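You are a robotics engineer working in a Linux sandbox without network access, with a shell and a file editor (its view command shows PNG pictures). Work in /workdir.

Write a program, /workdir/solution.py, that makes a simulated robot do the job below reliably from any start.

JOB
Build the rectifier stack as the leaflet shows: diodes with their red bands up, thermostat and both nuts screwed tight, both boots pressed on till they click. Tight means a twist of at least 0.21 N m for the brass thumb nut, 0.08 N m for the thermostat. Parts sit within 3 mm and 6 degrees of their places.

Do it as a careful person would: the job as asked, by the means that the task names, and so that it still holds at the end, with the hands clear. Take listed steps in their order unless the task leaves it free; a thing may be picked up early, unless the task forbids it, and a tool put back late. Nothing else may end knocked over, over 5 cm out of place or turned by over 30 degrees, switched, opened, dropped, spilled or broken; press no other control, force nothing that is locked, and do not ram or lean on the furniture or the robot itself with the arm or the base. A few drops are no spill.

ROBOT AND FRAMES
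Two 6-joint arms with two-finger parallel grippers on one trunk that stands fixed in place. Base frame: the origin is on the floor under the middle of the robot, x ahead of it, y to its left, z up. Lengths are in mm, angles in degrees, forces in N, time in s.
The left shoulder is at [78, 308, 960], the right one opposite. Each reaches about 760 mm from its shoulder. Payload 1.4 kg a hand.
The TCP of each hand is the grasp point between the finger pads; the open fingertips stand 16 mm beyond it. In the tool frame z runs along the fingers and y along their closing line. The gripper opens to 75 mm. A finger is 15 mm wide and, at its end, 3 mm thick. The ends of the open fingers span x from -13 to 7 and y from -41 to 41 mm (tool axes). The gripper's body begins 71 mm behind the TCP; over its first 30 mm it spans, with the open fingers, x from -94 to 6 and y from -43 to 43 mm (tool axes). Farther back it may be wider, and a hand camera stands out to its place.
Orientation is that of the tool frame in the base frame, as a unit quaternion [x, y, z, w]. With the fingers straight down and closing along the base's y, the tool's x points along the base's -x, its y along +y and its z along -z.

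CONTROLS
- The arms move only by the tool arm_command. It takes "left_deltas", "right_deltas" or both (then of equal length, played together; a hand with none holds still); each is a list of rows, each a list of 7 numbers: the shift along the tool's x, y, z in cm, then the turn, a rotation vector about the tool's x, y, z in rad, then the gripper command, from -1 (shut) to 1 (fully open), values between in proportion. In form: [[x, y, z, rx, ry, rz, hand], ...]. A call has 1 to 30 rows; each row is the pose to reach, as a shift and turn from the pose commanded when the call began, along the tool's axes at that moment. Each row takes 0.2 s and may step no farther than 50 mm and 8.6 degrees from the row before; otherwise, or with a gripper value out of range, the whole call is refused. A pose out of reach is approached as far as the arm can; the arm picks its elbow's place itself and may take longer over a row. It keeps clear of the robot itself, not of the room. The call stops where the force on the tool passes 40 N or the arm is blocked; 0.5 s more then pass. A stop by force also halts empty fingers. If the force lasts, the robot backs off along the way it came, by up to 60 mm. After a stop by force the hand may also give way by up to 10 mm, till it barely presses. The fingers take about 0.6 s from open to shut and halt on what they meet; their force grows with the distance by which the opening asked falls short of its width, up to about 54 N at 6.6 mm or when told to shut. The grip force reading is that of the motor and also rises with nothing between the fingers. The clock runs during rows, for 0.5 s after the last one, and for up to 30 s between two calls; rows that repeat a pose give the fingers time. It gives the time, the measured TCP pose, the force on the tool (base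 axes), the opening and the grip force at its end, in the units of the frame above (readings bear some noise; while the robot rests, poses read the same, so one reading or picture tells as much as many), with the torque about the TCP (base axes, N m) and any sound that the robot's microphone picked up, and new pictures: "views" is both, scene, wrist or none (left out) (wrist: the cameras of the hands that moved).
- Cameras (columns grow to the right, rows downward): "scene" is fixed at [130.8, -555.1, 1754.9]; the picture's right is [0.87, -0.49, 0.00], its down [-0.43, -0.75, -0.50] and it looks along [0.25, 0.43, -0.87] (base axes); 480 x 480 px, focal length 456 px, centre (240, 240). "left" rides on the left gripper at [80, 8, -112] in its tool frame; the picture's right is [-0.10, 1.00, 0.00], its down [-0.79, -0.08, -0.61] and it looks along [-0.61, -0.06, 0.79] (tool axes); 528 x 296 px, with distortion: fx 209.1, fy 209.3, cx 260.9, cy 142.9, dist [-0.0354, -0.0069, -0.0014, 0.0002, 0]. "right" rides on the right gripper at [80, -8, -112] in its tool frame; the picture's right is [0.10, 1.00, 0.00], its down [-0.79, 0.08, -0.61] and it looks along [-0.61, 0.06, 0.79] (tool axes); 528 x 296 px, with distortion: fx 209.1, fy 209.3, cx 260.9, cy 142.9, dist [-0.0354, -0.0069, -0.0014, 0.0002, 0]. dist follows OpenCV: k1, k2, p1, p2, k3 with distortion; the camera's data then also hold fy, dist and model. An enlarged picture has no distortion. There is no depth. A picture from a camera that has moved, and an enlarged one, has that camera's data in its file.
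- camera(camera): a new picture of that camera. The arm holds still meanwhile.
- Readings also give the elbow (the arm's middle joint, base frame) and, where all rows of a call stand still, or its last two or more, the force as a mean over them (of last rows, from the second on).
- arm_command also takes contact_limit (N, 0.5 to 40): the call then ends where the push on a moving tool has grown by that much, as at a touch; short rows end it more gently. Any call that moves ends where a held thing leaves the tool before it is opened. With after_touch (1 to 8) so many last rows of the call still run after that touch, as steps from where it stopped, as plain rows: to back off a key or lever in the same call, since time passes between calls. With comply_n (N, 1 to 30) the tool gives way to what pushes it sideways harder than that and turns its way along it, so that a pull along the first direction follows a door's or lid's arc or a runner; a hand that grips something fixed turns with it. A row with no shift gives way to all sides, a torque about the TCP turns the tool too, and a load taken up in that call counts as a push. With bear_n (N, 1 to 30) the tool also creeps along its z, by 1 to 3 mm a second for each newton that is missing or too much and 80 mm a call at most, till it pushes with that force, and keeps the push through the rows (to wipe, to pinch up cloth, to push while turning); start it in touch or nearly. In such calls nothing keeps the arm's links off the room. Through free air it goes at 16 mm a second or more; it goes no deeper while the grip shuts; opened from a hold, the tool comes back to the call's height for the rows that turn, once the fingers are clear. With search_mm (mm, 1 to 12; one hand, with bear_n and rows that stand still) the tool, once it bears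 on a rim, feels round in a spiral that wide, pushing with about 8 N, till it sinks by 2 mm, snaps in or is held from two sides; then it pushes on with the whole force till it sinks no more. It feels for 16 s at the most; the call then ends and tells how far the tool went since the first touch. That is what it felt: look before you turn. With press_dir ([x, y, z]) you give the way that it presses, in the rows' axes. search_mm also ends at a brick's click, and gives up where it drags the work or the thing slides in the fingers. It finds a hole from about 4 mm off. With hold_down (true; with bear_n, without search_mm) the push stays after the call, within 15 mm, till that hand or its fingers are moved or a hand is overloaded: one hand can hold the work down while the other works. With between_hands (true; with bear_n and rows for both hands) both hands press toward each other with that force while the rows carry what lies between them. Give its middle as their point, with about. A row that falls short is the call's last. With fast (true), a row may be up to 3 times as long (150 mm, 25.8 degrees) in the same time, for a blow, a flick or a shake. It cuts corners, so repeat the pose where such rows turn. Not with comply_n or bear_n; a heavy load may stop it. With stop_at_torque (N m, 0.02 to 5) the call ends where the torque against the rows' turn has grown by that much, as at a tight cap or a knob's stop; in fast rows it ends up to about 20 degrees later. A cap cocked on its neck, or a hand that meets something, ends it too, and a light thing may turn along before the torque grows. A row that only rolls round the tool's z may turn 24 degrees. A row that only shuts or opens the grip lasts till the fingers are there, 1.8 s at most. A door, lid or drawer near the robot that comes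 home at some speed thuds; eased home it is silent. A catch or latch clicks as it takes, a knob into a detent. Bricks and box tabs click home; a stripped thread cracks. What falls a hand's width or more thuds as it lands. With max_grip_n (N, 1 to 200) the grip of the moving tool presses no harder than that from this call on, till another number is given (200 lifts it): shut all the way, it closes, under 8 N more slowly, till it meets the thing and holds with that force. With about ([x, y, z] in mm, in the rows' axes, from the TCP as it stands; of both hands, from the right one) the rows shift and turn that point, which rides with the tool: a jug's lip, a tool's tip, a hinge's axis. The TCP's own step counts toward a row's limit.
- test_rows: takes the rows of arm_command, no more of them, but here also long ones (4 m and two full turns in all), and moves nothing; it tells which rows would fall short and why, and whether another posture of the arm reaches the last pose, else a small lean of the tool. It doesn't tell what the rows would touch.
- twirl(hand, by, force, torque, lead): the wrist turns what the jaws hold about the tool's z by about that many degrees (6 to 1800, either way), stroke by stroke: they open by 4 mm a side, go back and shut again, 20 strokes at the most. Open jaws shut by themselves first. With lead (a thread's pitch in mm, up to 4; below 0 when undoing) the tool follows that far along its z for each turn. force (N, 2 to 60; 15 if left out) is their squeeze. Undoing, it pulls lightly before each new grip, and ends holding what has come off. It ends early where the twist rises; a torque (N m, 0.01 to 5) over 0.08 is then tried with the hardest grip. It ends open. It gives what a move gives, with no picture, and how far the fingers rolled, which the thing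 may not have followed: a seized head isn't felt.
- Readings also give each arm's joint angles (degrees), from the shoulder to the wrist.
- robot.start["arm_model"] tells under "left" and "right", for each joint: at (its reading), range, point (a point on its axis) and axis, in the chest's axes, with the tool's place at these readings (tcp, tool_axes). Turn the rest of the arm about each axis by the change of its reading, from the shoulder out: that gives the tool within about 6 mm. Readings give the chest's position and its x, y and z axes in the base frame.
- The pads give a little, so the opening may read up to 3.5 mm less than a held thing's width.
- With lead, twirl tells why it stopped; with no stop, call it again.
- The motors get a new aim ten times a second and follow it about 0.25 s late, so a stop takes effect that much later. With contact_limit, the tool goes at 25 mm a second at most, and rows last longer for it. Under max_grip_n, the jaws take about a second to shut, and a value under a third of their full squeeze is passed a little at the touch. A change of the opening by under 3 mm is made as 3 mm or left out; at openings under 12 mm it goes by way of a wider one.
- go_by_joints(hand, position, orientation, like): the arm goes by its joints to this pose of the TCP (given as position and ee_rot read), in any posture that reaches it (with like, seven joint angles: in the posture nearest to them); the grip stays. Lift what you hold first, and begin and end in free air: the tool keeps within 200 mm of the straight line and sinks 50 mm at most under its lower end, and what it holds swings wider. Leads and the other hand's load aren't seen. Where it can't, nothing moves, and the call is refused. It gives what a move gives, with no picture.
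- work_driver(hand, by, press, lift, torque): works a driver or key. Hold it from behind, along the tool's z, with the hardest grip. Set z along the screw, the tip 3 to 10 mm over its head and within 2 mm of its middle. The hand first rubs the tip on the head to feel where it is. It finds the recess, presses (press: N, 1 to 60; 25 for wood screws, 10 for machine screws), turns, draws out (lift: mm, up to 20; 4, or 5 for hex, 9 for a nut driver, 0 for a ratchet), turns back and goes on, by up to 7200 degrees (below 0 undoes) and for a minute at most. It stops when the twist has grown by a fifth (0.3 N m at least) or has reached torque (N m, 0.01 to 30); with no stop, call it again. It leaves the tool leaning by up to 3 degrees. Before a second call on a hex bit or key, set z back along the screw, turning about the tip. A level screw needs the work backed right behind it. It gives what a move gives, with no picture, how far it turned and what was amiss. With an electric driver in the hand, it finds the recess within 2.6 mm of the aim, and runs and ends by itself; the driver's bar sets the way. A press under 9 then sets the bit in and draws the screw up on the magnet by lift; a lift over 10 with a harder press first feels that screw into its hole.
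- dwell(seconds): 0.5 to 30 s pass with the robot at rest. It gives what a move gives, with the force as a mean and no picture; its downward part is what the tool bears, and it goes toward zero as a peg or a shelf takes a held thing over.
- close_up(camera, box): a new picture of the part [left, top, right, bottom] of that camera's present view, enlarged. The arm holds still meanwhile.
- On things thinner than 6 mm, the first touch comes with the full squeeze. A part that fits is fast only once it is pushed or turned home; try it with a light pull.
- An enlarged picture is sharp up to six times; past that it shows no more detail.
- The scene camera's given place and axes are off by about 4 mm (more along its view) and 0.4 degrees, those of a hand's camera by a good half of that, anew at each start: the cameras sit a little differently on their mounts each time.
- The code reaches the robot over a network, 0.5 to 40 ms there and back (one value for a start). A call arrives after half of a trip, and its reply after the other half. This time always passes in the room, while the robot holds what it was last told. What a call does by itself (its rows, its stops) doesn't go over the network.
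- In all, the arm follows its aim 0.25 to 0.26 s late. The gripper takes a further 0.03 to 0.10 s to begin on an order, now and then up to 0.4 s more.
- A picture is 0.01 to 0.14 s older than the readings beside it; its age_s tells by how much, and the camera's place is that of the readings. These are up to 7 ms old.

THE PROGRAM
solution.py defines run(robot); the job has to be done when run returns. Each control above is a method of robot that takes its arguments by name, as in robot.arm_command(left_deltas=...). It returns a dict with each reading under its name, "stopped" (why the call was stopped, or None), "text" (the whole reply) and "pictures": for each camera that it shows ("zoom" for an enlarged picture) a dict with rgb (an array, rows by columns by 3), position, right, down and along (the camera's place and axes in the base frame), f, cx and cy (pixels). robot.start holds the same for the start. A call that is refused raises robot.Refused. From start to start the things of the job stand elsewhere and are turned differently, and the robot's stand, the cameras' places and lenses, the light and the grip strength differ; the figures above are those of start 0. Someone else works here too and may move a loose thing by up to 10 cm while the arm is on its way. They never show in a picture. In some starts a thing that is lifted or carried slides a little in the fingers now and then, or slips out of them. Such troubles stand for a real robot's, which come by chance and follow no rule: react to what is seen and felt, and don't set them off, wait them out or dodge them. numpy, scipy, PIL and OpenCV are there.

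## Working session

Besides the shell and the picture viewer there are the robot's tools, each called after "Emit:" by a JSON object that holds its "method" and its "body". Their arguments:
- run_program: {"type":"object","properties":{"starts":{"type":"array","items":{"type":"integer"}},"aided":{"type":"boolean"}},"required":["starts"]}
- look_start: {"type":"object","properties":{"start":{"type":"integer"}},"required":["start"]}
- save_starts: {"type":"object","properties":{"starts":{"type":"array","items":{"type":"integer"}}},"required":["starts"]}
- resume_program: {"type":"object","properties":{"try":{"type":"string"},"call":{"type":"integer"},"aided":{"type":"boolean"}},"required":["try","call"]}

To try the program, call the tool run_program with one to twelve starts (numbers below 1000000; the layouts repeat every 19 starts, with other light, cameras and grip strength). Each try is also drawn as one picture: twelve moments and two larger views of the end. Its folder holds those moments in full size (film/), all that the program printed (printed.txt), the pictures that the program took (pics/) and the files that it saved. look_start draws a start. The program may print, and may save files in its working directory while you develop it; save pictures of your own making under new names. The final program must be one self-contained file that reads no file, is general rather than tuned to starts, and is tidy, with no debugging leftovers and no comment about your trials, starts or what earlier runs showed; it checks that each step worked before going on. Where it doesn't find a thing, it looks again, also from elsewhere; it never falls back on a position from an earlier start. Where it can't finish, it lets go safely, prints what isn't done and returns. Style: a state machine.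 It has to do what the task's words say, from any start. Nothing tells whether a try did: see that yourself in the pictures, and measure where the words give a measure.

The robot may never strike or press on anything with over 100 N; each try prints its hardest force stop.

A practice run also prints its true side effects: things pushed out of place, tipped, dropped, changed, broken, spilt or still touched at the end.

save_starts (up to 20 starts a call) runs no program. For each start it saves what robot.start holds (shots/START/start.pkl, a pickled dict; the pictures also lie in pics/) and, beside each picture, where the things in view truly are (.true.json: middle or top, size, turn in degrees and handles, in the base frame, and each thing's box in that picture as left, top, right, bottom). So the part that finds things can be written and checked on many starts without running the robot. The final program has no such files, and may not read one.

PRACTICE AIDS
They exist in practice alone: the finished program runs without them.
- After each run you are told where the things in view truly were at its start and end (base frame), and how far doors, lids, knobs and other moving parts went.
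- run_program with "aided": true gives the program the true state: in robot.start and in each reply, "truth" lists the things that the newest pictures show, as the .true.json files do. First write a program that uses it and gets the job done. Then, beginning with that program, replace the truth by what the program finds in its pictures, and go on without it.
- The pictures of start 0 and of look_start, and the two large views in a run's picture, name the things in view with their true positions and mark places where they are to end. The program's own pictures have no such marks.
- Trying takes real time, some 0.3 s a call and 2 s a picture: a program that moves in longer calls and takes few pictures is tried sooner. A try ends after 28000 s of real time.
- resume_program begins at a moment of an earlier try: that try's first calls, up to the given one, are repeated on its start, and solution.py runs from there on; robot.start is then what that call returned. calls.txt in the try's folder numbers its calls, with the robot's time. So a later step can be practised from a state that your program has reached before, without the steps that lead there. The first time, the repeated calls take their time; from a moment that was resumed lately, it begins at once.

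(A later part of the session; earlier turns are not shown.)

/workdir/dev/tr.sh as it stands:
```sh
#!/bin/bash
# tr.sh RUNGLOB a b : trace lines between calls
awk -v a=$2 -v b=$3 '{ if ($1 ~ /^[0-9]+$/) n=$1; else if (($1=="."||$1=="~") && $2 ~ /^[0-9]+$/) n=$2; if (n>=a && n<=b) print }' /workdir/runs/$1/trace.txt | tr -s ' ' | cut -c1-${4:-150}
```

```bash
cd /workdir/dev; sed -n 441,870p job.py
```

```text
        if not self.again('search', 14):
            return self.give_up('the %s could not be made out' % part.kind.name)
        views, middle = [arm.picture()], part.middle
        azimuth = np.degrees(np.arctan2(*(middle - arm_base(arm.hand))[1::-1])) * arm.side
        radius = reach(arm.hand, middle)
        arm.opening = 0
        for by in (-14, 14):
            self.travel(arm, polar_pose(arm.hand, np.clip(azimuth + by, -55, 70), np.clip(radius - 110, 240, 450), 930, 7))
            views.append(arm.picture(grow=4))
        scene.things.remove(part)
        known = list(scene.things)
        self.find(views, [part.kind], middle[:2] - 170, middle[:2] + 170)
        found = [thing for thing in scene.of(part.kind) if thing not in known]
        if not found:
            self.part = None
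            return State.SURVEY
        self.part = min(found, key=lambda thing: np.linalg.norm(thing.middle - middle))
        if np.linalg.norm(self.part.middle - middle) > 10:
            self.banned = []
        return State.PLAN if self.sited else State.SITE_BASE

    def rake(self):
        """Draw the part nearer under a fingertip, which the wrist bears down."""
        arm, part, tool = self.arm, self.part, shifted(self.move.tool, self.seems * UP)
        shift = (self.move.target[:3, 3] - part.T[:3, 3]) * (1, 1, 0)
        pressing = [arm.model.nodded(shifted(tool, share * shift), 6) for share in np.linspace(0, 1, 5)]
        if not arm.line(tool, 8) and not arm.line(pressing[0], 4):
            arm.run(arm.rows(pressing, 4))
            arm.line(shifted(tool, shift), 4)
            part.T = shifted(part.T, shift)
        return self.drawn(0)

    def grasp(self):
        """Come down round the part, feeling for what it lies on where the fingertips go that low, and grip it."""
        arm, move, part, tool = self.arm, self.move, self.part, shifted(self.move.tool, self.seems * UP)
        tips = apply(inv(part.T) @ move.tool, PAD_END)[:, 2].min()
        arm.lags, feel = [], abs(tips) < 1 and not part.lying
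        for height, step in ((5, 10),) + (((-1.5, 4), (-4, 2.5)) if feel else ((0, 4),)):
            if height > -2:
                arm.note_lag()
            missed = arm.line(arm.toward(shifted(tool, height * UP)), step)
            over = arm.tool[2, 3] - tool[2, 3]
            missed = missed or apart(arm.tool, shifted(tool, np.clip(over, min(height, 0), max(height, 0)) * UP))[0] > 4 + max(height, 0) / 2
            if missed or height < 0 and over > height + 2.5 and not part.on_rib:
                break
        firm = 30 if part.kind.radius else 200
        squeezes = (GENTLE_N,) + (firm,) * (move.purpose != 'drag') if part.kind.radius and (part.lying or move.purpose == 'drag') else (firm,)
        if missed or not all(self.fits_grip(arm.grip(0, max_grip_n=squeeze)) for squeeze in squeezes):
            self.banned.append(move.tool)
            self.let_go(arm, move.grip.opening)
            return State.PLAN if len(self.banned) % 2 else State.SEARCH
        arm.hold = shifted(inv(move.tool) @ part.T, -apply(inv(tool), arm.tool[:3, 3]) * (1, 0, 1))
        if move.purpose == 'drag':
            return State.DRAG
        if arm.rise(30, 8) or not self.fits_grip(arm.gap):
            raise Trouble('the %s did not come up' % part.kind.name)
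        return State.CARRY

    def fits_grip(self, gap):
        return -5 < gap - self.move.grip.width < 3.5 + self.move.grip.play

    def drag(self):
        arm, move, part = self.arm, self.move, self.part
        shift = (move.target[:3, 3] - part.T[:3, 3]) * (1, 1, 0)
        start, turn = arm.tool, yaw_between(part.T, move.target) if part.kind is BAR_REST else 0
        arm.line(turned(shifted(arm.aim, shift + (start[2, 3] - arm.aim[2, 3] + 0.5) * UP), move.target[:3, 3], turn), 6)
        part.T = shifted(part.T, (arm.tool[:3, 3] - start[:3, 3]) * (1, 1, 0))
        return self.drawn(move.grip.opening)

    def drawn(self, opening):
        """Let go of a part that was slid. A bar's rest may have come along, so putting it back becomes the step after this."""
        places, kind = self.scene.rest_places, self.part.kind
        if places.get(kind) is not None:
            self.steps.insert(1, (BAR_REST, places[kind]))
            places[kind] = None
        self.let_go(self.arm, opening)
        self.banned = []
        return State.SEARCH

    def carry(self):
        arm, move, part = self.arm, self.move, self.part
        self.look_in_hand(arm.picture(Thing(part.kind, arm.tool @ arm.hold).corners, margin=10))
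        if move.purpose != 'build':
            return State.SET_DOWN
        self.ledges, self.rise = ledges(part.kind, self.place), LOOSE_RISE.get(part.kind, 0)
        self.laid = self.fastened = False
        tool, cost = self.best_spin(self.goal, self.approach_rise())
        if np.isinf(cost):
            move.target = None
            return State.SET_DOWN
        self.travel(arm, shifted(tool, self.approach_rise() * UP))
        arm.lags = []
        arm.note_lag()
        self.tries['tap'] = 0
        return State.ALIGN

    def best_spin(self, target, lift, near=None):
        """Of the tool poses that have the held part at a target, the best or the nearest to another, and its cost."""
        arm, part = self.arm, self.part
        turns = pose(rot(np.radians(np.arange(360))[:, None] * UP)) if near is not None and part.kind.radius else spins(part.kind)
        tools = target @ turns @ inv(arm.hold)
        if near is not None:
            tools = min(tools, key=lambda T: apart(T, near)[1])[None]
        opening, balls = self.move.grip.opening, hand_balls(arm.hand, self.move.grip.opening)
        sinks = Thing(part.kind, target).corners[:, 2].min() - (apply_all(tools, balls[:, :3])[..., 2] - balls[:, 3]).min(1)
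        costs = self.scene.hand_cost(arm, shifted(tools, np.outer(np.maximum(sinks, 0) + 1.5, UP)), opening, [part], lift, 20)
        return tools[costs.argmin()], costs.min()

    def release_height(self, tool):
        """How far above a tool pose the fingers keep off what is below them."""
        balls = hand_balls(self.arm.hand, self.move.grip.width + 4)
        heights = np.arange(0, 16, 0.5)
        pts = apply(tool, balls[:, :3]) + heights[:, None, None] * UP
        return heights[np.argmax(self.scene.clearance(pts, balls[:, 3], [self.part]).min(1) > -0.3)]

    def set_down(self):
        """Put the held part on the table: where the move has it go, else at any free place."""
        arm, move, part = self.arm, self.move, self.part
        tool, cost = (None, np.inf) if move.target is None else self.best_spin(move.target, 30)
        if np.isinf(cost):
            poses, prices = relay_poses(self.scene, part, [Thing(BASE, T) for T in self.tow_way])
            options = [(*self.best_spin(T, 30), price + np.linalg.norm(T[:2, 3] - (400, arm.tool[1, 3])) / 100)
                       for T, price in zip(poses, prices)]
            tool, cost, _ = min(options, key=lambda option: option[1] + option[2], default=(None, np.inf, 0))
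        if np.isinf(cost):
            raise Trouble('there is no room to put down the %s' % part.kind.name)
        target = tool @ arm.hold
        self.travel(arm, shifted(tool, 30 * UP))
        self.look_in_hand(arm.picture(Thing(part.kind, arm.tool @ arm.hold).corners, margin=10))
        tool = self.best_spin(target, 30, tool)[0]
        tool = shifted(tool, self.release_height(tool) * UP)
        arm.lags = []
        for height, step in ((5, 10), (-0.7, 2.5)):
            arm.note_lag()
            if arm.line(arm.toward(shifted(tool, height * UP)), step):
                break
        part.T = settled(part.kind, target)
        self.let_go(arm, move.grip.opening)
        self.banned = []
        if self.base_lost:
            return State.SURVEY
        if not self.look_at(arm, part):
            return State.SEARCH
        return State.PLAN if self.sited else State.SITE_BASE

    # ---- states: building it in

    def align(self):
        """Look at the held part and at what it goes on, and work out where the hand has it in its place."""
        arm, part, ledge = self.arm, self.part, self.ledges[0]
        if not self.fits_grip(arm.gap):
            raise Trouble('the %s slipped out' % part.kind.name)
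        part.T = arm.tool @ arm.hold
        entry = self.goal[:3, 3] + np.outer((ledge, max(ledge - 25, 0)), UP)
        view, goal = self.look_at_place(arm, np.r_[part.corners, entry])
        self.look_in_hand(view)
        self.seated = self.best_spin(goal, ledge, arm.tool)[0]
        distance, angle = apart(arm.tool, shifted(self.seated, self.height() * UP))
        if (distance > 6 or angle > 4) and self.again('align', 8):
            self.hover(ledge + 9)
            return State.ALIGN
        return State.INSERT

    def height(self):
        """How far the hand is above where it has the part in its place."""
        return self.arm.tool[2, 3] - self.seated[2, 3]

    def posed(self, height, aside=(0, 0), roll=0.0, yaw=0.0):
        """The tool pose with the held part at a height above its place: beside it, rolled about its length, turned."""
        hold = self.arm.hold
        return self.seated @ hold @ pose(rot_z(np.radians(yaw)) @ rot_x(-np.radians(roll)), (*aside, height)) @ inv(hold)

    def sink(self, tool, step):
        stopped = self.arm.line(self.arm.toward(tool), step)
        if stopped:
            raise Trouble(stopped)

    def hover(self, *place):
        """Take the held part to a pose in free air."""
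        tool = self.posed(*place)
        self.sink(tool, 6)
        distance, angle = apart(self.arm.tool, tool)
        if distance > 9 or angle > 4:
            raise Trouble('the %s is caught' % self.part.kind.name)
        self.arm.note_lag()

    def wiggle(self, ledge):
        """Work a long part over the sleeves: rolled, so that they meet the low sides of its holes first."""
        arm, k = self.arm, np.arange(60)
        way = max((1, -1), key=lambda way: min(arm.model.slack(self.posed(ledge + 4, roll=11 * way), arm.gap), 15))
        self.hover(ledge + 4, (0, 2.5 * way), 11 * way)
        sway = ramp(k, 59, 50)[:, None] * np.c_[3.5 * np.sin(0.487 * k), way * (5 * np.cos(0.785 * k) - 2), np.sin(0.338 * k)]
        heights, rolls = ledge + np.interp(k, (0, 44, 59), (1.8, -2.6, -7)), 11 * way * ramp(k, 56, 40)
        stopped = arm.run([arm.model.command(arm.toward(self.posed(height, (x, y), roll, yaw)))
                           for height, roll, (x, y, yaw) in zip(heights, rolls, sway)])
        if stopped:
            raise Trouble(stopped)

    def insert(self):
        """Try the part on the next ledge, each time a little elsewhere, till it goes past."""
        arm, part, ledge = self.arm, self.part, self.ledges[0]
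        depths = (5, 9) if part.kind in (COLLAR, WASHER) else (5,)
        sight = unit(SIGHT @ arm.hold[:3, :3] * (1, 1, 0))
        for _ in range(3 if part.kind.radius else 1):
            if not self.again('tap', 15 if part.kind.radius else 8):
                raise Trouble('the %s does not go on' % part.kind.name)
            count = max(self.tries['tap'] - 2, 0) * bool(part.kind.radius)
            aside = np.sqrt(count) * (0.65 * np.cos(2.4 * count) * sight + 0.4 * np.sin(2.4 * count) * np.cross(UP, sight))[:2]
            if part.kind.radius is None and len(self.ledges) == 1:
                self.wiggle(ledge)
            else:
                self.hover(ledge + 3, aside)
                for depth in depths:
                    self.sink(self.posed(ledge - depth, aside), 2)
                    if self.height() > ledge - depth + 2.5:
                        break
            height = self.height()
            if part.kind.radius is None and height < ledge - 2:
                goal = self.seated @ arm.hold
                self.look_in_hand(arm.picture(Thing(part.kind, arm.tool @ arm.hold).corners, margin=8))
                height = rise_of(part.kind, part.T, goal)
            if height < ledge - depths[-1] + 2.5:
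                self.ledges.pop(0)
                self.seated, self.tries['tap'] = self.posed(0, aside), 0
                if not self.ledges:
                    return State.LOWER
                break
        self.hover(self.ledges[0] + 7)
        return State.ALIGN

    def lower(self):
        """Take the part down till it rests or is held up, and let go of it."""
        arm, part = self.arm, self.part
        end = max(self.release_height(self.seated), LOOSE_RISE.get(part.kind, 0) - 0.5)
        start = self.height()
        for height in np.linspace(start, end, int(max(start - end, 0) / 9) + 2)[1:] if start > end else ():
            self.sink(self.posed(height), 4)
            if self.height() > height + 3:
                break
        entry = entry_rise(part.kind, self.place)
        if part.kind.radius and self.height() > max(entry - 10, end + 5) and self.again('held up', 3):
            self.ledges = [entry]
            self.hover(entry + 7)
            return State.ALIGN
        part.T, part.turned, self.laid = self.goal, 0.0, True
        self.let_go(arm, self.move.grip.width + 9, max(entry - self.height(), 30))
        return State.VERIFY

    def look_at_seat(self, arm):
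        """Fit the part at its place; gives the fit, and how far above and beside the place it is."""
        part, loose = self.part, self.rise
        view, goal = self.look_at_place(arm, np.r_[part.corners, part.corners + 10 * UP])
        others = self.scene.others(part)
        fit = locate_part([view], part.kind, shifted(goal, loose * UP), (0.6, 0.6, 2, 1, 1, 0.4), None, others, 10, bred=2)
        if fit.merit < 0.6:
            rises = (0, 6) + tuple(ledges(part.kind, self.place))
            wide = max((locate_part([view], part.kind, shifted(goal, rise * UP), (1.5, 1.5, 5, 5, 5, 1), None, others, 30, bred=2)
                        for rise in rises), key=lambda f: f.merit)
            fit = wide if wide.merit > fit.merit + 0.1 else fit
        return fit, rise_of(part.kind, fit.T, goal), np.linalg.norm((fit.T - goal)[:2, 3])

    def verify(self):
        """See how the part sits at its place, and choose what it still needs."""
        arm, part = self.arm, self.part
        if not self.again('verify', 12):
            return self.give_up('the %s does not sit right' % part.kind.name)
        part.T, part.place, part.built = self.goal, self.place, False
        least = 0.3 if self.laid and part.kind.radius else 0.5
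        look = fit, rise, aside = self.look_at_seat(arm)
        if fit.merit < least + 0.15 or rise > self.rise + 3 or aside > 3.5:
            arm.opening = FULL_GAP
            self.travel(arm, plan_look(self.scene, arm, part))
            fit, rise, aside = max(self.look_at_seat(arm), look, key=lambda look: look[0].merit * min(look[0].count, 60))
        if fit.merit < least:
            return State.SEARCH
        if rise > LOOSE_RISE.get(part.kind, 0) + 3 or aside > 3.5:
            part.T, self.banned = settled(part.kind, fit.T), []
            return State.PLAN
        if self.fastened and rise > 3.5:
            self.fastened, part.turned = False, max(NUT_TRAVEL - rise, 0) * 360 / NUT_PITCH
        part.built, self.rise = True, rise
        if part.kind in LOOSE_RISE and not self.fastened:
            return State.SCREW if part.kind in TIGHT_NM else State.PRESS
        return self.next_step()

    def next_step(self):
        self.steps.pop(0)
        self.tries.clear()
        self.part = None
        for arm in self.arms:
            arm.shunned = []
        return State.CHOOSE_PART

    def approach(self, arm, tool, grip):
        """Bring an empty hand over a pose at the part in its place; gives that pose as a fresh look has it."""
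        if arm is None:
            raise Trouble('no hand gets at the %s' % self.part.kind.name)
        self.move, arm.opening = Move(arm, grip, tool, None, 'fasten', 0), grip.opening
        before = self.goal
        self.travel(arm, shifted(tool, HOVER * UP))
        return shifted(tool, self.look_at_place(arm, self.part.corners)[1][:3, 3] - before[:3, 3])

    def screw(self):
        """Turn the part stroke by stroke till it holds the twist asked for.

        The first nut is only run down at first: tightened alone, it would tilt the stack.
        """
        part, kind = self.part, self.part.kind
        grip, tight = GRIPS[kind][0], TIGHT_NM[kind]
        arm, planned, half = plan_strokes(self.scene, self.arms, part, self.goal, grip.opening)
        centre = self.goal[:3, 3]
        tool = self.approach(arm, planned, grip)
        centre = centre + tool[:3, 3] - planned[:3, 3]

        def turn(first, last, step):
            angles = np.linspace(first, last, int(abs(last - first) / step) + 2)
            return [arm.model.command(shifted(turned(tool, centre, a), (1 + a / half / 2) * UP)) for a in angles]

        def angle():
            return yaw_between(tool, arm.aim)

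        if arm.line(shifted(tool, UP), 8):
            raise Trouble('the hand met something on its way to the %s' % kind.name)
        for_now, stops = any(place is self.place for _, place in self.steps[1:]), 0
        limit = (NUT_TRAVEL - 0.6) * 360 / NUT_PITCH if for_now else part.turned + 3600
        while part.turned < limit - 10 and stops < 40:
            back = [arm.commanded] + turn(angle(), half, 20)
            arm.play(back + back[-1:] * 4, [grip.width + 9] * (len(back) + 2) + [0, 0], fast=True, max_grip_n=SCREW_GRIP_N[kind])
            if not self.fits_grip(arm.gap):
                raise Trouble('the fingers missed the %s' % kind.name)
            end = max(half - (limit - part.turned), -half)
            stopped = arm.run(turn(half, end, 8)[1:], stop_at_torque=tight * min(0.7 + 0.08 * stops, 1.1))
            if stopped:
                arm.run(turn(angle(), angle() - 14, 4)[1:])
            part.turned += half - angle()
            stops += bool(stopped) or abs(arm.torque[2]) > tight
            if stops > 1 and abs(arm.torque[2]) > tight:
                break
        else:
            if not for_now:
                raise Trouble('the %s does not get tight' % kind.name)
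        self.fastened, self.rise = True, 0.0
        self.let_go(arm, grip.width + 9, 30)
        return State.VERIFY

    def press(self):
        """Push the part down with the shut fingertips till it clicks."""
        arm, tool = plan_press(self.scene, self.arms, self.part)
        tool = self.approach(arm, tool, FINGERTIP)
        for height in np.arange(3, -14, -2.5):
            stopped = arm.line(shifted(tool, height * UP), 8 if height == 3 else 2.5)
            self.fastened |= arm.heard('snap')
            if stopped or self.fastened or arm.tool[2, 3] - arm.aim[2, 3] > 9:
                break
        self.rise *= not self.fastened
        self.let_go(arm, 0, 45)
        return State.VERIFY

    def put_back(self):
        """See whether a rest has come along with its bar, and slide it back if so."""
        scene = self.scene
        if not scene.of(BAR_REST) and self.again('rest', 2):
            self.part, self.banned = Thing(BAR_REST, self.place), []
            self.move = Move(self.arms[np.argmin(reaches(self.part.middle))], FINGERTIP, None, None, 'look', 0)
            scene.things.append(self.part)
            return State.SEARCH
        at_home = False
        for rest in scene.of(BAR_REST):
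            home = min(self.place @ spins(BAR_REST), key=lambda T: apart(T, rest.T)[1])
            at_home = max(np.divide(apart(rest.T, home), (22, 12))) < 1
            move = not at_home and self.again('put back', 6) and plan_return(scene, self.arms, rest, home, self.banned)
            if move:
                self.part, self.move = rest, move
                return State.INSPECT
            scene.things.remove(rest)
        if not at_home:
            print('Not done: the rest of a bar may be out of its place.')
        return self.next_step()

    # ---- states: trouble, and the end

    def give_up(self, reason):
        self.trouble = reason
        return State.FINISH

    def recover(self):
        """Get the hands free and clear, then find out where the part in work is."""
        if not self.again('recover', 8):
            return State.FINISH
        part = self.part
        if self.move:
            self.arm.shunned.append(self.arm.tool)
        for arm in self.arms:
            arm.model.least_elbow = EASY_ELBOW
            if arm.hold is not None:
                part.T = arm.tool @ arm.hold
                if self.fits_grip(arm.gap):
                    arm.line(shifted(arm.tool, 30 * UP), 6)
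                    if self.move.purpose == 'build' and not self.base_lost and self.again('anew', 1):
                        return State.CARRY
                    self.move.target, self.move.purpose = None, 'relay'
                    return State.SET_DOWN
                arm.hold = None
            if arm.tool[2, 3] < 900:
                self.let_go(arm, self.move.grip.opening if part and self.move else arm.gap + 10, 45)
        if part is None or self.move is None or self.base_lost:
            return State.SURVEY
        at_place = part.kind is self.steps[0][0] and np.linalg.norm(part.T[:2, 3] - self.goal[:2, 3]) < 12
        return State.VERIFY if at_place else State.SEARCH

    def finish(self):
        if self.steps:
            print('Stopped: %s.' % self.trouble)
            print('Not done: ' + ', '.join(dict.fromkeys(kind.name for kind, _ in self.steps)))
        else:
            print('The rectifier stack is built.')
        if self.move and self.arm.hold is not None:
            self.move.target = None
            self.step(State.SET_DOWN)
        for arm in self.arms:
            if arm.hold is not None:
                self.let_go(arm, FULL_GAP)
            self.park(arm)
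        return State.DONE


def run(robot):
    Job(robot).run()
```

```bash
cd /workdir/dev; ./tr.sh '051*111' 440 700 200 | tac | awk '!/~/ || !s[$2 $3]++' | tac | head -150
```

```text
443 PLAN upper heat sink
 move rake left lean 65 w 0 cost 1.7 from [826 386 730] r 771 to [726 386 730]
443 INSPECT upper heat sink
 . anchor 444 was [0.19 0.40 0.12] now [-0.10 0.20 -0.10] 
 ~ 448 look_at 0.84/0.84 n543 d [0.72 -0.20 0.39] r [-0.15 -0.10 0.33]
448 RAKE upper heat sink
 . 449 l rake z 778.2 lag [0.24 -0.10 1.7] [-0.10 0.10 -0.10] F [-10 0 3] tq 0.00 gap 0.00 
 . 450 l rake z 776.1 lag [10.5 0.77 22.1] [-0.60 -4.6 0.30] F [-7 -1 5] tq -0.01 gap 0.00 
 . 451 l rake z 752.4 lag [-0.82 0.19 -2.1] [-0.20 0.20 -0.00] F [2 0 -3] tq 0.02 gap 0.00 
 . 452 l rake z 776.1 lag [0.26 -0.09 -0.42] [-0.20 0.10 -0.20] F [-2 0 2] tq 0.01 gap 0.00 
 . 453 l grip z 776.2 lag [0.06 -0.09 -0.32] [-0.20 0.10 -0.10] F [1 0 1] tq 0.01 gap 0.00 
 . 454 l rise z 813.2 lag [0.01 -0.32 -1.3] [-0.10 -0.20 -0.20] F [0 1 -1] tq 0.03 gap 0.00 
454 SEARCH upper heat sink
 at [826 385 731] 0.53
461 PLAN upper heat sink
 move rake left lean 68 w 0 cost 1.6 from [826 385 731] r 771 to [726 385 731]
461 INSPECT upper heat sink
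 ~ 464 look_at 0.81/0.82 n611 d [0.08 1.5 -0.71] r [0.65 -0.23 1.3]
464 RAKE upper heat sink
 . 465 l rake z 780.0 lag [0.41 0.94 3.0] [-0.20 -0.40 0.10] F [9 0 -3] tq -0.03 gap 0.00 
 . 466 l rake z 776.7 lag [10.8 1.0 22.2] [-0.40 -4.6 0.30] F [-10 -1 8] tq 0.05 gap 0.00 
 . 467 l rake z 754.3 lag [0.67 -0.08 -0.67] [-0.30 -0.40 0.20] F [2 1 -2] tq 0.05 gap 0.00 
 . 468 l rake z 775.6 lag [-0.77 -0.16 -1.4] [-0.10 0.40 0.00] F [1 0 0] tq -0.02 gap 0.00 
 . 469 l grip z 775.6 lag [-0.77 -0.26 -1.4] [-0.10 0.40 0.00] F [0 -1 0] tq 0.01 gap 0.00 
 . 470 l rise z 814.0 lag [0.08 -0.01 -1.0] [-0.00 0.10 -0.00] F [3 1 -2] tq -0.03 gap 0.00 
470 SEARCH upper heat sink
 at [825 384 732] 0.49
477 PLAN upper heat sink
 move rake left lean 65 w 0 cost 1.3 from [825 384 732] r 769 to [725 384 732]
477 INSPECT upper heat sink
 ~ 480 look_at 0.82/0.82 n593 d [1.5 1.4 -1.2] r [-0.08 0.79 0.44]
480 RAKE upper heat sink
 . 481 l rake z 779.6 lag [0.13 -0.57 2.2] [0.00 -0.40 -0.20] F [-1 0 2] tq 0.00 gap 0.00 
 . 482 l rake z 777.5 lag [11.5 0.09 22.0] [-0.40 -5.0 0.20] F [6 -1 2] tq 0.03 gap 0.00 
 . 483 l rake z 754.6 lag [-0.04 -0.51 -1.4] [-0.10 0.20 0.20] F [5 0 -3] tq 0.02 gap 0.00 
 . 484 l rake z 775.6 lag [-1.1 -0.23 -1.9] [0.00 0.50 0.00] F [-4 -1 1] tq -0.03 gap 0.00 
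 . 485 l grip z 775.9 lag [-1.0 -0.23 -1.6] [0.00 0.50 0.00] F [0 0 0] tq -0.01 gap 0.00 
 . 486 l rise z 814.8 lag [-0.14 -0.47 -0.64] [0.10 0.10 0.10] F [3 -1 -1] tq 0.00 gap 0.00 
486 SEARCH upper heat sink
 at [827 384 730] 0.50
493 PLAN upper heat sink
 move rake left lean 65 w 0 cost 1.7 from [827 384 730] r 771 to [727 384 730]
493 INSPECT upper heat sink
 ~ 496 look_at 0.83/0.83 n545 d [-1.1 1.8 0.19] r [-0.19 0.24 -0.26]
496 RAKE upper heat sink
 . 497 l rake z 778.6 lag [-0.20 -0.98 1.8] [0.20 -0.00 -0.00] F [-4 0 2] tq 0.02 gap 0.00 
 . 498 l rake z 776.9 lag [10.4 -0.95 22.6] [-0.40 -4.9 0.30] F [6 0 2] tq -0.04 gap 0.00 
 . 499 l rake z 753.1 lag [-0.59 0.10 -1.7] [-0.10 0.20 0.20] F [6 -1 -4] tq 0.03 gap 0.00 
 . 500 l rake z 774.8 lag [-1.1 -0.70 -2.0] [0.10 0.50 0.10] F [-1 0 0] tq -0.02 gap 0.00 
 . 501 l grip z 774.9 lag [-1.0 -0.60 -1.9] [0.10 0.50 0.10] F [-1 0 -1] tq -0.01 gap 0.00 
 . 502 l rise z 814.6 lag [0.23 -0.93 -0.14] [0.10 0.10 0.10] F [1 0 -2] tq -0.01 gap 0.00 
502 SEARCH upper heat sink
 at [824 383 731] 0.58
509 PLAN upper heat sink
 move rake left lean 62 w 0 cost 1.1 from [824 383 731] r 768 to [724 383 731]
509 INSPECT upper heat sink
 ~ 512 look_at 0.83/0.84 n546 d [1.3 1.6 -0.61] r [0.67 0.04 1.3]
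512 RAKE upper heat sink
 . 513 l rake z 779.1 lag [-0.10 -0.37 1.7] [0.00 -0.10 -0.20] F [-3 1 2] tq -0.01 gap 0.00 
 . 514 l rake z 777.1 lag [11.8 0.39 21.6] [-0.40 -5.1 0.40] F [0 0 4] tq 0.02 gap 0.00 
 . 515 l rake z 754.4 lag [-0.38 0.07 -1.6] [-0.00 0.10 0.10] F [5 0 -4] tq 0.03 gap 0.00 
 . 516 l rake z 776.1 lag [-0.81 0.16 -1.2] [0.10 0.30 0.00] F [-3 -1 1] tq 0.00 gap 0.00 
 . 517 l grip z 776.2 lag [-0.81 0.16 -1.1] [0.10 0.30 0.00] F [-2 0 1] tq -0.01 gap 0.00 
 . 518 l rise z 813.5 lag [-0.55 -0.18 -1.8] [0.10 0.20 0.00] F [-2 0 -1] tq 0.03 gap 0.00 
518 SEARCH upper heat sink
 at [822 383 732] 0.58
525 PLAN upper heat sink
 move rake left lean 65 w 0 cost 0.92 from [822 383 732] r 766 to [722 383 732]
525 INSPECT upper heat sink
 ~ 528 look_at 0.82/0.83 n615 d [2.0 2.3 -0.86] r [0.62 -0.13 1.3]
528 RAKE upper heat sink
 . 529 l rake z 780.4 lag [0.47 0.10 2.7] [-0.20 -0.30 -0.30] F [5 1 -1] tq -0.02 gap 0.00 
 . 530 l rake z 778.1 lag [11.6 1.0 22.2] [-0.20 -5.0 0.30] F [-2 0 3] tq 0.03 gap 0.00 
 . 531 l rake z 754.5 lag [-1.3 0.00 -2.0] [-0.10 0.30 0.10] F [4 0 -2] tq -0.04 gap 0.00 
 . 532 l rake z 777.6 lag [-0.14 0.39 -0.17] [-0.00 0.30 0.20] F [0 0 2] tq 0.01 gap 0.00 
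 . 533 l grip z 778.4 lag [0.26 0.29 0.63] [0.10 0.00 0.30] F [-1 -1 1] tq 0.01 gap 0.00 
 . 534 l rise z 814.6 lag [-0.08 0.14 -1.2] [-0.00 -0.00 0.30] F [2 1 -1] tq 0.01 gap 0.00 
534 SEARCH upper heat sink
 at [823 383 731] 0.50
541 PLAN upper heat sink
 move rake left lean 62 w 0 cost 1.0 from [823 383 731] r 767 to [723 383 731]
541 INSPECT upper heat sink
 ~ 544 look_at 0.83/0.83 n549 d [0.62 1.1 -0.53] r [-0.04 0.63 0.31]
544 RAKE upper heat sink
 . 545 l rake z 780.0 lag [0.66 -0.52 2.7] [0.20 -0.40 -0.10] F [4 0 -1] tq -0.03 gap 0.00 
 . 546 l rake z 777.7 lag [11.3 0.14 22.1] [-0.30 -4.9 0.30] F [3 1 2] tq 0.02 gap 0.00 
 . 547 l rake z 754.9 lag [-1.3 -0.81 -1.2] [-0.10 0.10 0.10] F [6 0 -5] tq 0.04 gap 0.00 
 . 548 l rake z 776.4 lag [-0.40 -0.85 -0.97] [0.10 0.50 -0.20] F [-3 0 0] tq 0.03 gap 0.00 
 . 549 l grip z 776.4 lag [-0.30 -0.85 -0.97] [0.10 0.50 -0.20] F [-1 0 1] tq 0.00 gap 0.00 
 . 550 l rise z 814.4 lag [-0.14 -0.79 -0.95] [0.00 0.30 -0.20] F [5 0 -2] tq 0.00 gap 0.00 
550 SEARCH upper heat sink
 at [820 382 733] 0.60
557 PLAN upper heat sink
 move rake left lean 62 w 0 cost 0.58 from [820 382 733] r 763 to [720 382 733]
557 INSPECT upper heat sink
 ~ 560 look_at 0.81/0.84 n595 d [4.0 2.2 -2.5] r [0.46 0.10 1.1]
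560 RAKE upper heat sink
 . 561 l rake z 779.9 lag [-0.38 -0.38 2.0] [-0.20 -0.10 -0.30] F [0 0 1] tq -0.02 gap 0.00 
 . 562 l rake z 777.6 lag [11.4 0.17 21.0] [-0.30 -4.4 0.40] F [-4 0 6] tq 0.00 gap 0.00 
 . 563 l rake z 755.3 lag [-1.6 -0.17 -1.7] [-0.10 0.40 0.20] F [4 0 -2] tq -0.01 gap 0.00 
 . 564 l rake z 776.8 lag [-1.1 -0.66 -1.1] [0.00 0.40 0.10] F [-3 -1 1] tq 0.06 gap 0.00 
 . 565 l grip z 777.0 lag [-1.1 -0.66 -0.93] [0.00 0.40 0.10] F [-1 0 2] tq -0.02 gap 0.00 
 . 566 l rise z 814.7 lag [0.05 0.00 -1.2] [0.10 0.10 0.00] F [2 0 -1] tq -0.02 gap 0.00 
566 SEARCH upper heat sink
 at [823 384 731] 0.56
573 PLAN upper heat sink
 move rake left lean 62 w 0 cost 0.98 from [823 384 731] r 767 to [723 384 731]
573 INSPECT upper heat sink
 ~ 576 look_at 0.83/0.83 n548 d [0.44 0.34 -0.31] r [0.26 0.31 0.38]
576 RAKE upper heat sink
 . 577 l rake z 779.8 lag [0.43 0.25 2.6] [-0.20 -0.20 -0.20] F [7 1 -1] tq 0.02 gap 0.00 
 . 578 l rake z 776.7 lag [11.2 -0.03 21.2] [-0.50 -4.8 0.60] F [-8 -1 6] tq -0.02 gap 0.00 
 . 579 l rake z 753.5 lag [-0.77 -0.24 -2.5] [0.10 0.30 0.20] F [3 0 -1] tq 0.06 gap 0.00 
 . 580 l rake z 776.5 lag [-0.98 -0.47 -0.76] [0.10 0.40 -0.00] F [1 -1 0] tq 0.04 gap 0.00 
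 . 581 l grip z 776.5 lag [-0.98 -0.47 -0.76] [0.10 0.40 -0.00] F [1 0 0] tq -0.02 gap 0.00 
 . 582 l rise z 814.1 lag [-0.32 -0.90 -1.2] [0.10 0.20 -0.10] F [2 0 -1] tq 0.00 gap 0.00 
582 SEARCH upper heat sink
 at [822 384 731] 0.60
589 PLAN upper heat sink
 move rake left lean 59 w 0 cost 0.75 from [822 384 731] r 766 to [722 384 731]
589 INSPECT upper heat sink
 ~ 592 look_at 0.86/0.86 n478 d [1.2 -0.11 -0.73] r [0.65 0.09 1.3]
592 RAKE upper heat sink
 . 593 l rake z 779.0 lag [-0.55 0.05 1.9] [-0.10 0.10 -0.40] F [0 0 1] tq -0.05 gap 0.00 
 . 594 l rake z 776.8 lag [11.8 0.26 21.3] [-0.40 -4.9 0.70] F [-2 0 3] tq -0.02 gap 0.00 
 . 595 l rake z 755.1 lag [-0.24 -0.66 -1.0] [0.10 0.20 0.20] F [5 -1 -4] tq -0.01 gap 0.00 
 . 596 l rake z 775.6 lag [-1.0 -0.97 -1.6] [-0.00 0.50 0.00] F [-1 -1 1] tq 0.02 gap 0.00 
 . 597 l grip z 775.7 lag [-0.91 -0.97 -1.5] [-0.00 0.50 0.00] F [-2 -1 1] tq 0.00 gap 0.00 
 . 598 l rise z 813.8 lag [-0.45 -1.3 -1.3] [-0.00 0.10 -0.10] F [3 0 -2] tq 0.02 gap 0.00 
598 SEARCH upper heat sink
 at [820 382 733] 0.65
605 PLAN upper heat sink
 move rake left lean 56 w 0 cost 0.53 from [820 382 733] r 764 to [720 382 733]
605 INSPECT upper heat sink
 ~ 608 look_at 0.85/0.87 n325 d [2.7 0.92 -2.1] r [0.93 1.8 1.2]
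608 PLAN upper heat sink
 move rake left lean 65 w 0 cost 0.94 from [822 383 731] r 766 to [722 383 731]
608 INSPECT upper heat sink
 ~ 611 look_at 0.83/0.83 n615 d [0.52 -0.33 0.17] r [0.02 -0.15 0.00]
611 RAKE upper heat sink
 . 612 l rake z 780.7 lag [0.05 -0.82 2.7] [-0.20 -0.30 0.20] F [8 0 -2] tq -0.07 gap 0.00 
 . 613 l rake z 778.3 lag [11.1 0.35 22.1] [-0.20 -4.7 0.30] F [5 0 3] tq 0.02 gap 0.00 
 . 614 l rake z 754.2 lag [-0.75 -0.53 -2.5] [-0.00 0.40 -0.10] F [2 1 -1] tq 0.01 gap 0.00 
 . 615 l rake z 777.4 lag [-0.66 -1.1 -0.59] [0.10 0.30 -0.00] F [0 0 1] tq 0.03 gap 0.00 
 . 616 l grip z 777.3 lag [-0.66 -0.99 -0.79] [0.10 0.50 0.00] F [0 1 1] tq -0.02 gap 0.00 
 . 617 l rise z 814.6 lag [-0.80 -0.63 -1.4] [0.00 0.10 0.10] F [-1 0 -1] tq -0.02 gap 0.00 
617 SEARCH upper heat sink
 at [821 382 731] 0.49
624 PLAN upper heat sink
 move rake left lean 62 w 0 cost 0.58 from [821 382 731] r 765 to [721 382 731]
```

```bash
cd /workdir/dev; sed -n 330,691p plan.py
```

```text
def postures(kind):
    """The ways in which a part is put down on the table, about the origin."""
    if kind.radius is None:
        return [pose(rot_z(a)) for a in np.arange(24 // len(spins(kind))) * np.pi / 12]
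    lying = [look.rest for look in kind.looks if look.rest[2, 2] < 0.5]
    return [np.eye(4)] + [pose(rot_z(a)) @ rest for rest in lying for a in np.arange(8) * np.pi / 4]


def relay_poses(scene, thing, keep_clear=()):
    """Free places, well spread, where the part can be put down for a new grasp, and their costs."""
    kind = thing.kind
    step = 20 if kind.radius else 25
    spots = grid(np.arange(230, 640, step), np.arange(-560, 561, step), TABLE_Z)
    room = scene.floor_room(spots, [thing])
    for other in keep_clear:
        room = np.minimum(room, other.beside(spots))
    poses, costs = [], []
    if kind.radius:
        chosen = []
        for k in np.argsort(-np.minimum(room, 70), kind='stable'):
            if room[k] > kind.radius + 22 and all(np.linalg.norm(spots[k] - spots[j]) > 75 for j in chosen):
                chosen.append(k)
        for k in chosen:
            poses += [shifted(T, spots[k]) for T in postures(kind)]
            costs += [ramp(room[k] - kind.radius, 50, 20)] * len(postures(kind))
        return poses, costs
    spots = spots[room > 36]
    for T in postures(kind):
        fit = scene.floor_room(apply(T, footprint(kind)) + spots[:, None], [thing]).min(1)
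        chosen = []
        for k in np.argsort(-fit):
            if fit[k] > 10 and all(np.linalg.norm(spots[k] - spots[j]) > 70 for j in chosen):
                chosen.append(k)
        poses += [shifted(T, spots[k]) for k in chosen]
        costs += [1.5 * ramp(fit[k], 30, 10) for k in chosen]
    return poses, costs


def drag_poses(scene, thing):
    """Where a part gets to when it is slid straight over free table."""
    pts = apply(thing.T, footprint(thing.kind))
    poses = []
    for a in np.radians(np.arange(90, 271, 15)):
        for distance in range(10, 130, 10):
            shift = distance * np.array([np.cos(a), np.sin(a), 0])
            fresh = thing.beside(pts + shift) > 14
            if (scene.floor_room(pts + shift, [thing])[fresh] < 4).any():
                break
            if distance % 20 == 0:
                poses.append(shifted(thing.T, shift))
    return poses


def fits_part(arm, kind, grip):
    """Which of the grasps keep the hand, but for its fingers' ends, off the part itself."""
    balls = hand_balls(arm.hand, grip.opening)
    if grip.width != 54 and kind in (LOCATOR, COOLER):
        balls = balls[balls[:, 2] < -30]
    return (kind.shape.distance(apply_all(grip.poses, balls[:, :3])) - balls[:, 3]).min(1) > 1.5


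def unlike(tools, other):
    """How much grasps differ from another in where the fingertips come down; 1 is a clear difference."""
    shift = (tools - other)[..., :3, 3] + 16 * (tools - other)[..., :3, 2]
    turn = np.linalg.norm(np.cross(tools[..., :3, 1], other[:3, 1]), axis=-1)
    lean = np.linalg.norm((tools - other)[..., :3, 2], axis=-1)
    return np.sqrt((shift ** 2).sum(-1) / 100 + (turn / 0.4) ** 2 + (lean / 0.9) ** 2)


def dislike(tools, banned):
    """What speaks against grasps that are like some which have failed."""
    return 5 * sum(np.exp(-unlike(tools, T) ** 2) for T in banned) ** 1.5


def plan_move(scene, arms, thing, goal, lift=HOVER, keep_clear=(), banned=(), stir=0):
    """The first move of the cheapest way to bring a part to the goal pose, or with no goal out of the way.

    Grasps like the banned ones cost more; `stir` adds that much chance to the costs of the places to put it down.
    """
    kind = thing.kind
    options = [(arm, grip) for arm in arms for grip in GRIPS[kind]]
    owner = [(arm, grip, G) for arm, grip in options for G in grip.poses]
    extra = np.concatenate([np.where(fits_part(arm, kind, grip), grip.costs, np.inf) for arm, grip in options])
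    aslant = np.array([not grip.builds or kind.radius is None and grip.width < 50 for _, grip, _ in owner])
    carries = np.array([grip.carries for _, grip, _ in owner])

    def costs(poses, rise=HOVER, putting=True, easy_lean=28):
        """Cost by pose, grasp and spin. Fingers that stand beyond the part's underside let go that much higher."""
        frames = (np.array(poses)[:, None] @ spins(kind))[:, None]
        return np.concatenate([scene.hand_cost(arm, shifted(frames @ grip.poses[:, None], putting * grip.sink * UP),
                                               grip.opening, [thing], rise, easy_lean) for arm, grip in options], 1)

    picks = costs([thing.T], putting=False)[0] + extra[:, None]
    tools = (thing.T @ spins(kind)) @ np.array([G for _, _, G in owner])[:, None]
    for rest in scene.rests_under(thing):
        picks += 40 * ramp(np.abs(tools[..., :3, 1] @ rest.T[:3, 1]), 0.3, 0.9) ** 2
    picks += dislike(tools, banned)
    pick = picks.min(1)

    def move(g, target, purpose, cost):
        return Move(*owner[g][:2], tools[g, picks[g].argmin()], target, purpose, cost)

    best = None
    if not np.isfinite(pick).any():
        return best
    if goal is not None:
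        level = 2 * ramp(np.array([G[2, :3] @ SIGHT for _, _, G in owner]), -0.55, 0.05) * LEVEL_VIEW_COST.get(kind, 7)
        finish = np.where(carries, costs([goal], lift, True, 20)[0].min(1) + np.where(aslant, 20, 0) + level, np.inf)
        g = (pick + finish).argmin()
        if np.isfinite(pick[g] + finish[g]):
            best = move(g, goal, 'build', pick[g] + finish[g])
            if best.cost < 8:
                return best
    poses, prices = relay_poses(scene, thing, keep_clear)
    relays = len(poses)
    if kind.radius is None:
        poses += drag_poses(scene, thing)
    if not poses:
        return best
    table = np.vstack([costs(poses[k:k + 12]).min(2) for k in range(0, len(poses), 12)])
    regrasp = np.where([grip.sink > 0 for _, grip, _ in owner], np.inf, extra)
    prices = np.r_[prices, np.ones(len(poses) - relays)] + 4 + stir * np.random.default_rng(stir).random(len(poses))
    onward = np.zeros(len(poses))
    if goal is not None:
        rest = finish
        for _ in range(3):
            onward = (table + regrasp + rest).min(1)
            rest = np.minimum(finish, np.where(carries, (table + (prices + onward)[:, None])[:relays].min(0, initial=np.inf), np.inf))
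    onward[relays:] = np.minimum(onward, np.min(reaches(np.array(poses)[:, :3, 3]), 0) / 5)[relays:]
    total = pick + table + (prices + onward)[:, None]
    total[:relays, ~carries] = np.inf
    p, g = np.unravel_index(total.argmin(), total.shape)
    if np.isfinite(total[p, g]) and (best is None or total[p, g] < best.cost):
        best = move(g, poses[p], 'relay' if p < relays else 'drag', total[p, g])
    return best


def plan_draw(scene, arm, thing, grip, tools, costs, purpose):
    """The moves that draw a part toward an arm from the best of some tool poses."""
    costs = costs + scene.hand_cost(arm, tools, grip.opening, [thing], 25)
    tool, moves = tools[costs.argmin()], []
    for target in drag_poses(scene, thing) if np.isfinite(costs.min()) else ():
        shift = target[:3, 3] - thing.T[:3, 3]
        gain = reach(arm.hand, thing.middle) - reach(arm.hand, thing.middle + shift)
        if gain > 0.7 * np.linalg.norm(shift) and np.linalg.norm(shift) < 110:
            way = scene.hand_cost(arm, shifted(tool, np.outer((0.33, 0.67, 1), shift)), grip.opening, [thing], 25)
            moves.append(Move(arm, grip, tool, target, purpose, costs.min() - gain / 10 + way.max() / 2))
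    return moves


def cheapest(moves):
    return min((move for move in moves if np.isfinite(move.cost)), key=lambda move: move.cost, default=None)


def plan_pinch(scene, arms, thing):
    """How to draw a round part nearer, pinched in whichever way it lies; None if there is no way."""
    kind, moves = thing.kind, []
    if kind.radius is None:
        return None
    size = np.hypot(kind.radius, kind.height / 2 + 2) if thing.lying else kind.radius
    grip = Grip(2 * kind.radius, 6, [], carries=False, play=2 * (size - kind.radius))
    low, top = thing.corners[:, 2].min(), thing.corners[:, 2].max()
    shorts, highest = ((-6, -3, 0), low + kind.radius - 5) if thing.lying else ((-3, 0, 3), max(top - 10, low + 1))
    options = np.array(list(product(shorts, np.linspace(low + 0.8, highest, 6), range(-24, 25, 8), range(30, 68))))
    for arm in arms:
        out = unit((thing.middle - arm_base(arm.hand)) * (1, 1, 0))
        heading = np.degrees(np.arctan2(out[1], out[0]))
        tools = np.array([pinch(*(thing.middle - short * out)[:2], floor, heading + turn, lean) for short, floor, turn, lean in options])
        costs = options[:, 0] + 4 * (options[:, 1] - low) / (top - low) + 3 * thing.lying * np.abs(tools[:, :3, 1] @ thing.T[:3, 2])
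        moves += plan_draw(scene, arm, thing, grip, tools, costs, 'drag')
    return cheapest(moves)


def rake_spots(arm, thing):
    """Where a fingertip can bear on a part, each with a cost: in a hole, or on its top as near to the arm as may be."""
    if thing.kind.radius:
        return [(np.r_[thing.middle[:2], thing.corners[:, 2].max() - 0.5], 0)]
    shape, foot = thing.kind.shape, apply(inv(thing.T), arm_base(arm.hand))
    holes = grid((-STUD_X, STUD_X), (0,), shape.boxes[0][5] - 1.5)
    tops = [np.r_[np.clip(foot[:2], np.add(box[:2], 8), np.subtract(box[3:5], 8)), box[5] - 0.5] for box in shape.boxes]
    return [(apply(thing.T, hole), 0) for hole in holes] + [(apply(thing.T, top), 4) for top in tops if shape.distance(top + 9 * UP) > 8]


def plan_rake(scene, arms, thing):
    """How to draw a part nearer under a fingertip; None if there is no way."""
    moves = []
    for arm, (spot, cost) in ((arm, spot) for arm in arms for spot in rake_spots(arm, thing)):
        balls, out = hand_balls(arm.hand, 0), unit((spot - arm_base(arm.hand)) * (1, 1, 0))
        tools = pose(np.array([tool_rot(np.arctan2(out[1], out[0]) + turn, lean) @ rot_z(roll) for turn in (-0.25, 0, 0.25)
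                               for lean in np.radians(range(20, 76, 3)) for roll in np.radians(range(-100, 101, 10))]))
        low = apply_all(tools, balls[:, :3])[..., 2] - balls[:, 3]
        tools[:, :3, 3] = spot + 3 * out - 16 * tools[:, :3, 2] * (1, 1, 0) - low[:, balls[:, 2] > 12].min(1)[:, None] * UP
        clear = (thing.clearance(apply_all(tools, balls[:, :3])) - balls[:, 3])[:, balls[:, 2] < 0].min(1) > 0
        costs = np.where(clear, cost + 20 * thing.lying * np.abs(tools[:, 2, 0]), np.inf)
        moves += plan_draw(scene, arm, thing, FINGERTIP, tools, costs, 'rake')
    return cheapest(moves)


def plan_return(scene, arms, rest, home, banned):
    """How to slide a rest back to where it stood; None if there is no way."""
    grip, moves = GRIPS[BAR_REST][0], []
    grasps = (spins(BAR_REST)[:, None] @ grip.poses).reshape(-1, 4, 4)
    for arm in arms:
        costs = sum(scene.hand_cost(arm, blend(rest.T, home, share) @ grasps, grip.opening, [rest], 25) for share in (0, 0.5, 1))
        costs += dislike(rest.T @ grasps, banned)
        moves.append(Move(arm, grip, rest.T @ grasps[costs.argmin()], home, 'drag', costs.min()))
    return cheapest(moves)


def plan_strokes(scene, arms, thing, seated, opening):
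    """An arm, a grasp of a screw at its seat, and how many degrees the hand can turn either way from there."""
    grip, best = GRIPS[thing.kind][0], (np.inf, None, None, 0)
    angles = np.arange(0, 360, 5)
    for arm in arms:
        for lean in (10, 0, 20):
            G = min(grip.poses, key=lambda G: apart(G, pose(tool_rot(0, np.radians(lean))))[1])
            tools = np.array([seated @ pose(rot_z(a)) @ G for a in np.radians(angles)])
            costs = np.where(arm.model.slack(tools) > 8, scene.hand_cost(arm, tools, opening, [thing]), np.inf)
            for half in range(4, 16):
                means = np.mean([np.roll(costs, k) for k in range(-half, half + 1)], 0) + 40 / half + abs(lean - 10) / 10
                if means.min() < best[0]:
                    best = (means.min(), arm, tools[means.argmin()], 5 * half)
    return best[1:]


def plan_look(scene, arm, thing):
    """A tool pose over a part from which the camera sees much of it."""
    (x, y, _), height = thing.middle, thing.corners[:, 2].max() + (25 if thing.kind.radius else 70)
    tools = np.array([pinch(max(x, 200), y, height, heading, lean) for heading in range(0, 360, 15) for lean in (-35, -20, -5, 10)])
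    costs = scene.hand_cost(arm, tools, FULL_GAP, [thing], 20)
    for k in np.flatnonzero(np.isfinite(costs)):
        view = View(arm.lens, tools[k] @ arm.model.mount)
        costs[k] += 15 * (hidden(view.eye, thing.corners, scene.others(thing)) | ~view.shows(thing.corners)).mean()
    return tools[costs.argmin()] if np.isfinite(costs).any() else arm.aim


def plan_press(scene, arms, thing):
    """An arm and the pose in which its shut fingertips touch the top of a part."""
    tools = np.array([thing.T @ pinch(0, 0, thing.kind.height, heading, lean) for heading in range(0, 360, 15) for lean in (0, 10, 20)])
    costs = np.array([scene.hand_cost(arm, shifted(tools, -8 * UP), 0, [thing], HOVER + 8, 8) for arm in arms])
    k, g = np.unravel_index(costs.argmin(), costs.shape)
    return (arms[k], tools[g]) if np.isfinite(costs[k, g]) else (None, None)


# ------------------------------------------------------------------ the job


def seat(x=0.0, y=0.0, z=0.0):
    return pose(None, (x, y, PLATE_Z + z))


def on_studs(kind, z):
    return [(kind, seat(side * STUD_X, 0, z)) for side in (-1, 1)]


NUTS = on_studs(NUT, 49)
STEPS = ([(THERMOSTAT, seat(0, PIN_Y))] + on_studs(SLEEVE, 0) + [(LOWER_BAR, seat()), (LOCATOR, seat(z=4))]
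         + [(DIODE, seat(k * DIODE_PITCH, 0, 4)) for k in (0, -1, 1)] + [(UPPER_BAR, seat(z=24)), (COOLER, seat(z=28))]
         + on_studs(COLLAR, 38) + on_studs(WASHER, 46) + NUTS + NUTS[:1]
         + [(BLUE_BOOT, seat(-TAB_X, POST_Y, 4)), (RED_BOOT, seat(TAB_X, POST_Y, 28))])


def entry_rise(kind, place):
    """How far above its place a part first meets what it goes over or into."""
    if kind is THERMOSTAT:
        return 8.0
    if kind is DIODE:
        return 6.0
    if kind in (BLUE_BOOT, RED_BOOT):
        return POST_TOP - 4
    return STUD_TOP - place[2, 3]


# ---------------------------------------------------------- towing the base

TRAIL = 260.0
BASE_RIM = np.r_[grid(np.linspace(-120, 120, 17), (-70, 70), 0), grid((-120, 120), np.linspace(-55, 55, 8), 0)]


def towed(T, side, shift):
    """The poses of the base while one stud is pulled along a line and the rest trails after it."""
    stud, tail = apply(T, [(side * STUD_X, 0, 0), (side * (STUD_X - TRAIL), 0, 0)])
    count = int(np.linalg.norm(shift) / 15) + 1
    poses = []
    for _ in range(count):
        stud = stud + shift / count
        along = unit(stud - tail)
        tail = stud - TRAIL * along
        poses.append(pose(rot_z(np.arctan2(side * along[1], side * along[0])), stud - STUD_X * along))
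    return poses


def far_approaches(scene, arms):
    """For each part that only a leaning hand gets at: the low balls of the hand in some grasps, and their costs."""
    found = []
    for thing in scene.loose:
        if min(reaches(thing.middle)) < 480 and thing.middle[0] > 230:
            continue
        balls, costs = [], []
        for arm in arms:
            for grip in GRIPS[thing.kind]:
                tools = (thing.T @ spins(thing.kind))[:, None] @ grip.poses[fits_part(arm, thing.kind, grip)]
                tools = tools.reshape(-1, 4, 4)
                cost = scene.hand_cost(arm, tools, grip.opening, scene.things) + (0 if grip.carries else 6)
                hand = hand_balls(arm.hand, grip.opening)
                hand = hand[(hand[:, 2] < -30) | (hand[:, 2] > 14)]
                for k in np.flatnonzero(cost < min(cost.min(initial=np.inf) + 5, 20))[::2]:
                    balls.append(np.c_[apply(tools[k], hand[:, :3]), hand[:, 3]])
                    costs.append(cost[k])
        if costs:
            keep = np.linspace(0, len(costs) - 1, min(len(costs), 40)).astype(int)
            found.append((np.array(balls)[keep], np.array(costs)[keep] - min(costs)))
    return found


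def reaches(point):
    return [reach(hand, point) for hand in SIDE]


def site_cost(T, approaches):
    """What speaks against building with the base at pose T."""
    cost = 0.0
    for x, y, weight in ((-STUD_X, 0, 1), (STUD_X, 0, 1), (0, PIN_Y, 0.5), (-TAB_X, POST_Y, 0.3), (TAB_X, POST_Y, 0.3)):
        point = apply(T, [x, y, 0])
        near, far = sorted(reaches(point))
        cost += weight * ((max(near - 455, 0) / 20) ** 2 + (max(far - 500, 0) / 60) ** 2 + (max(250 - point[0], 0) / 15) ** 2)
    for balls, costs in approaches:
        room = (BASE.shape.distance(apply(inv(T), balls[..., :3])) - balls[..., 3]).min(1)
        cost += min((costs + 3 * ramp(room, 25, 10) + 30 * ramp(room, 10, -5)).min(), 30)
    return cost


def plan_tow(scene, arms):
    """The first pull (stud, shift) toward a better site, the poses on the whole way there, and the parts in that way."""
    base = scene.base
    approaches = far_approaches(scene, arms)
    small = [thing for thing in scene.loose if thing.kind.radius and thing.kind not in ON_RESTS]
    middles = np.array([thing.middle * (1, 1, 0) + (TABLE_Z + 20) * UP for thing in small]).reshape(-1, 3)
    sizes = np.array([np.hypot(thing.kind.radius, thing.lying * thing.kind.height / 2) for thing in small])
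    gaps = BASE.shape.distance(apply(inv(base.T), middles)) - sizes
    best = (site_cost(base.T, approaches), None, [], [])
    for shift in grid(np.arange(-200, 1, 20), np.arange(-125, 126, 25), 0):
        for sides in ((1,), (-1,), (1, -1), (-1, 1)):
            if np.linalg.norm(shift) < 30:
                continue
            way = [base.T]
            for side in sides:
                way += towed(way[-1], side, shift + apply(base.T, [side * STUD_X, 0, 0]) - apply(way[-1], [side * STUD_X, 0, 0]))
            rim = apply_all(np.array(way), BASE_RIM).reshape(-1, 3)
            moved = base.beside(rim)
            room = scene.floor_room(rim[moved > 6], small + [base])
            if (room < np.minimum(0.25 * moved[moved > 6], 14)).any():
                continue
            left = BASE.shape.distance(apply_all(np.array([inv(T) for T in way]), middles)) - sizes
            crowded = (left.min(0) < np.minimum(gaps - 4, 16)) | (left[-1] < np.minimum(gaps - 4, 28))
            cost = 1.5 * len(sides) + 2.0 * crowded.sum() + np.linalg.norm(shift) / 200
            if cost < best[0]:
                cost += site_cost(way[-1], approaches)
            if cost < best[0]:
                best = (cost, (sides[0], shift), way, [thing for thing, yes in zip(small, crowded) if yes])
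    return best[1:]
```

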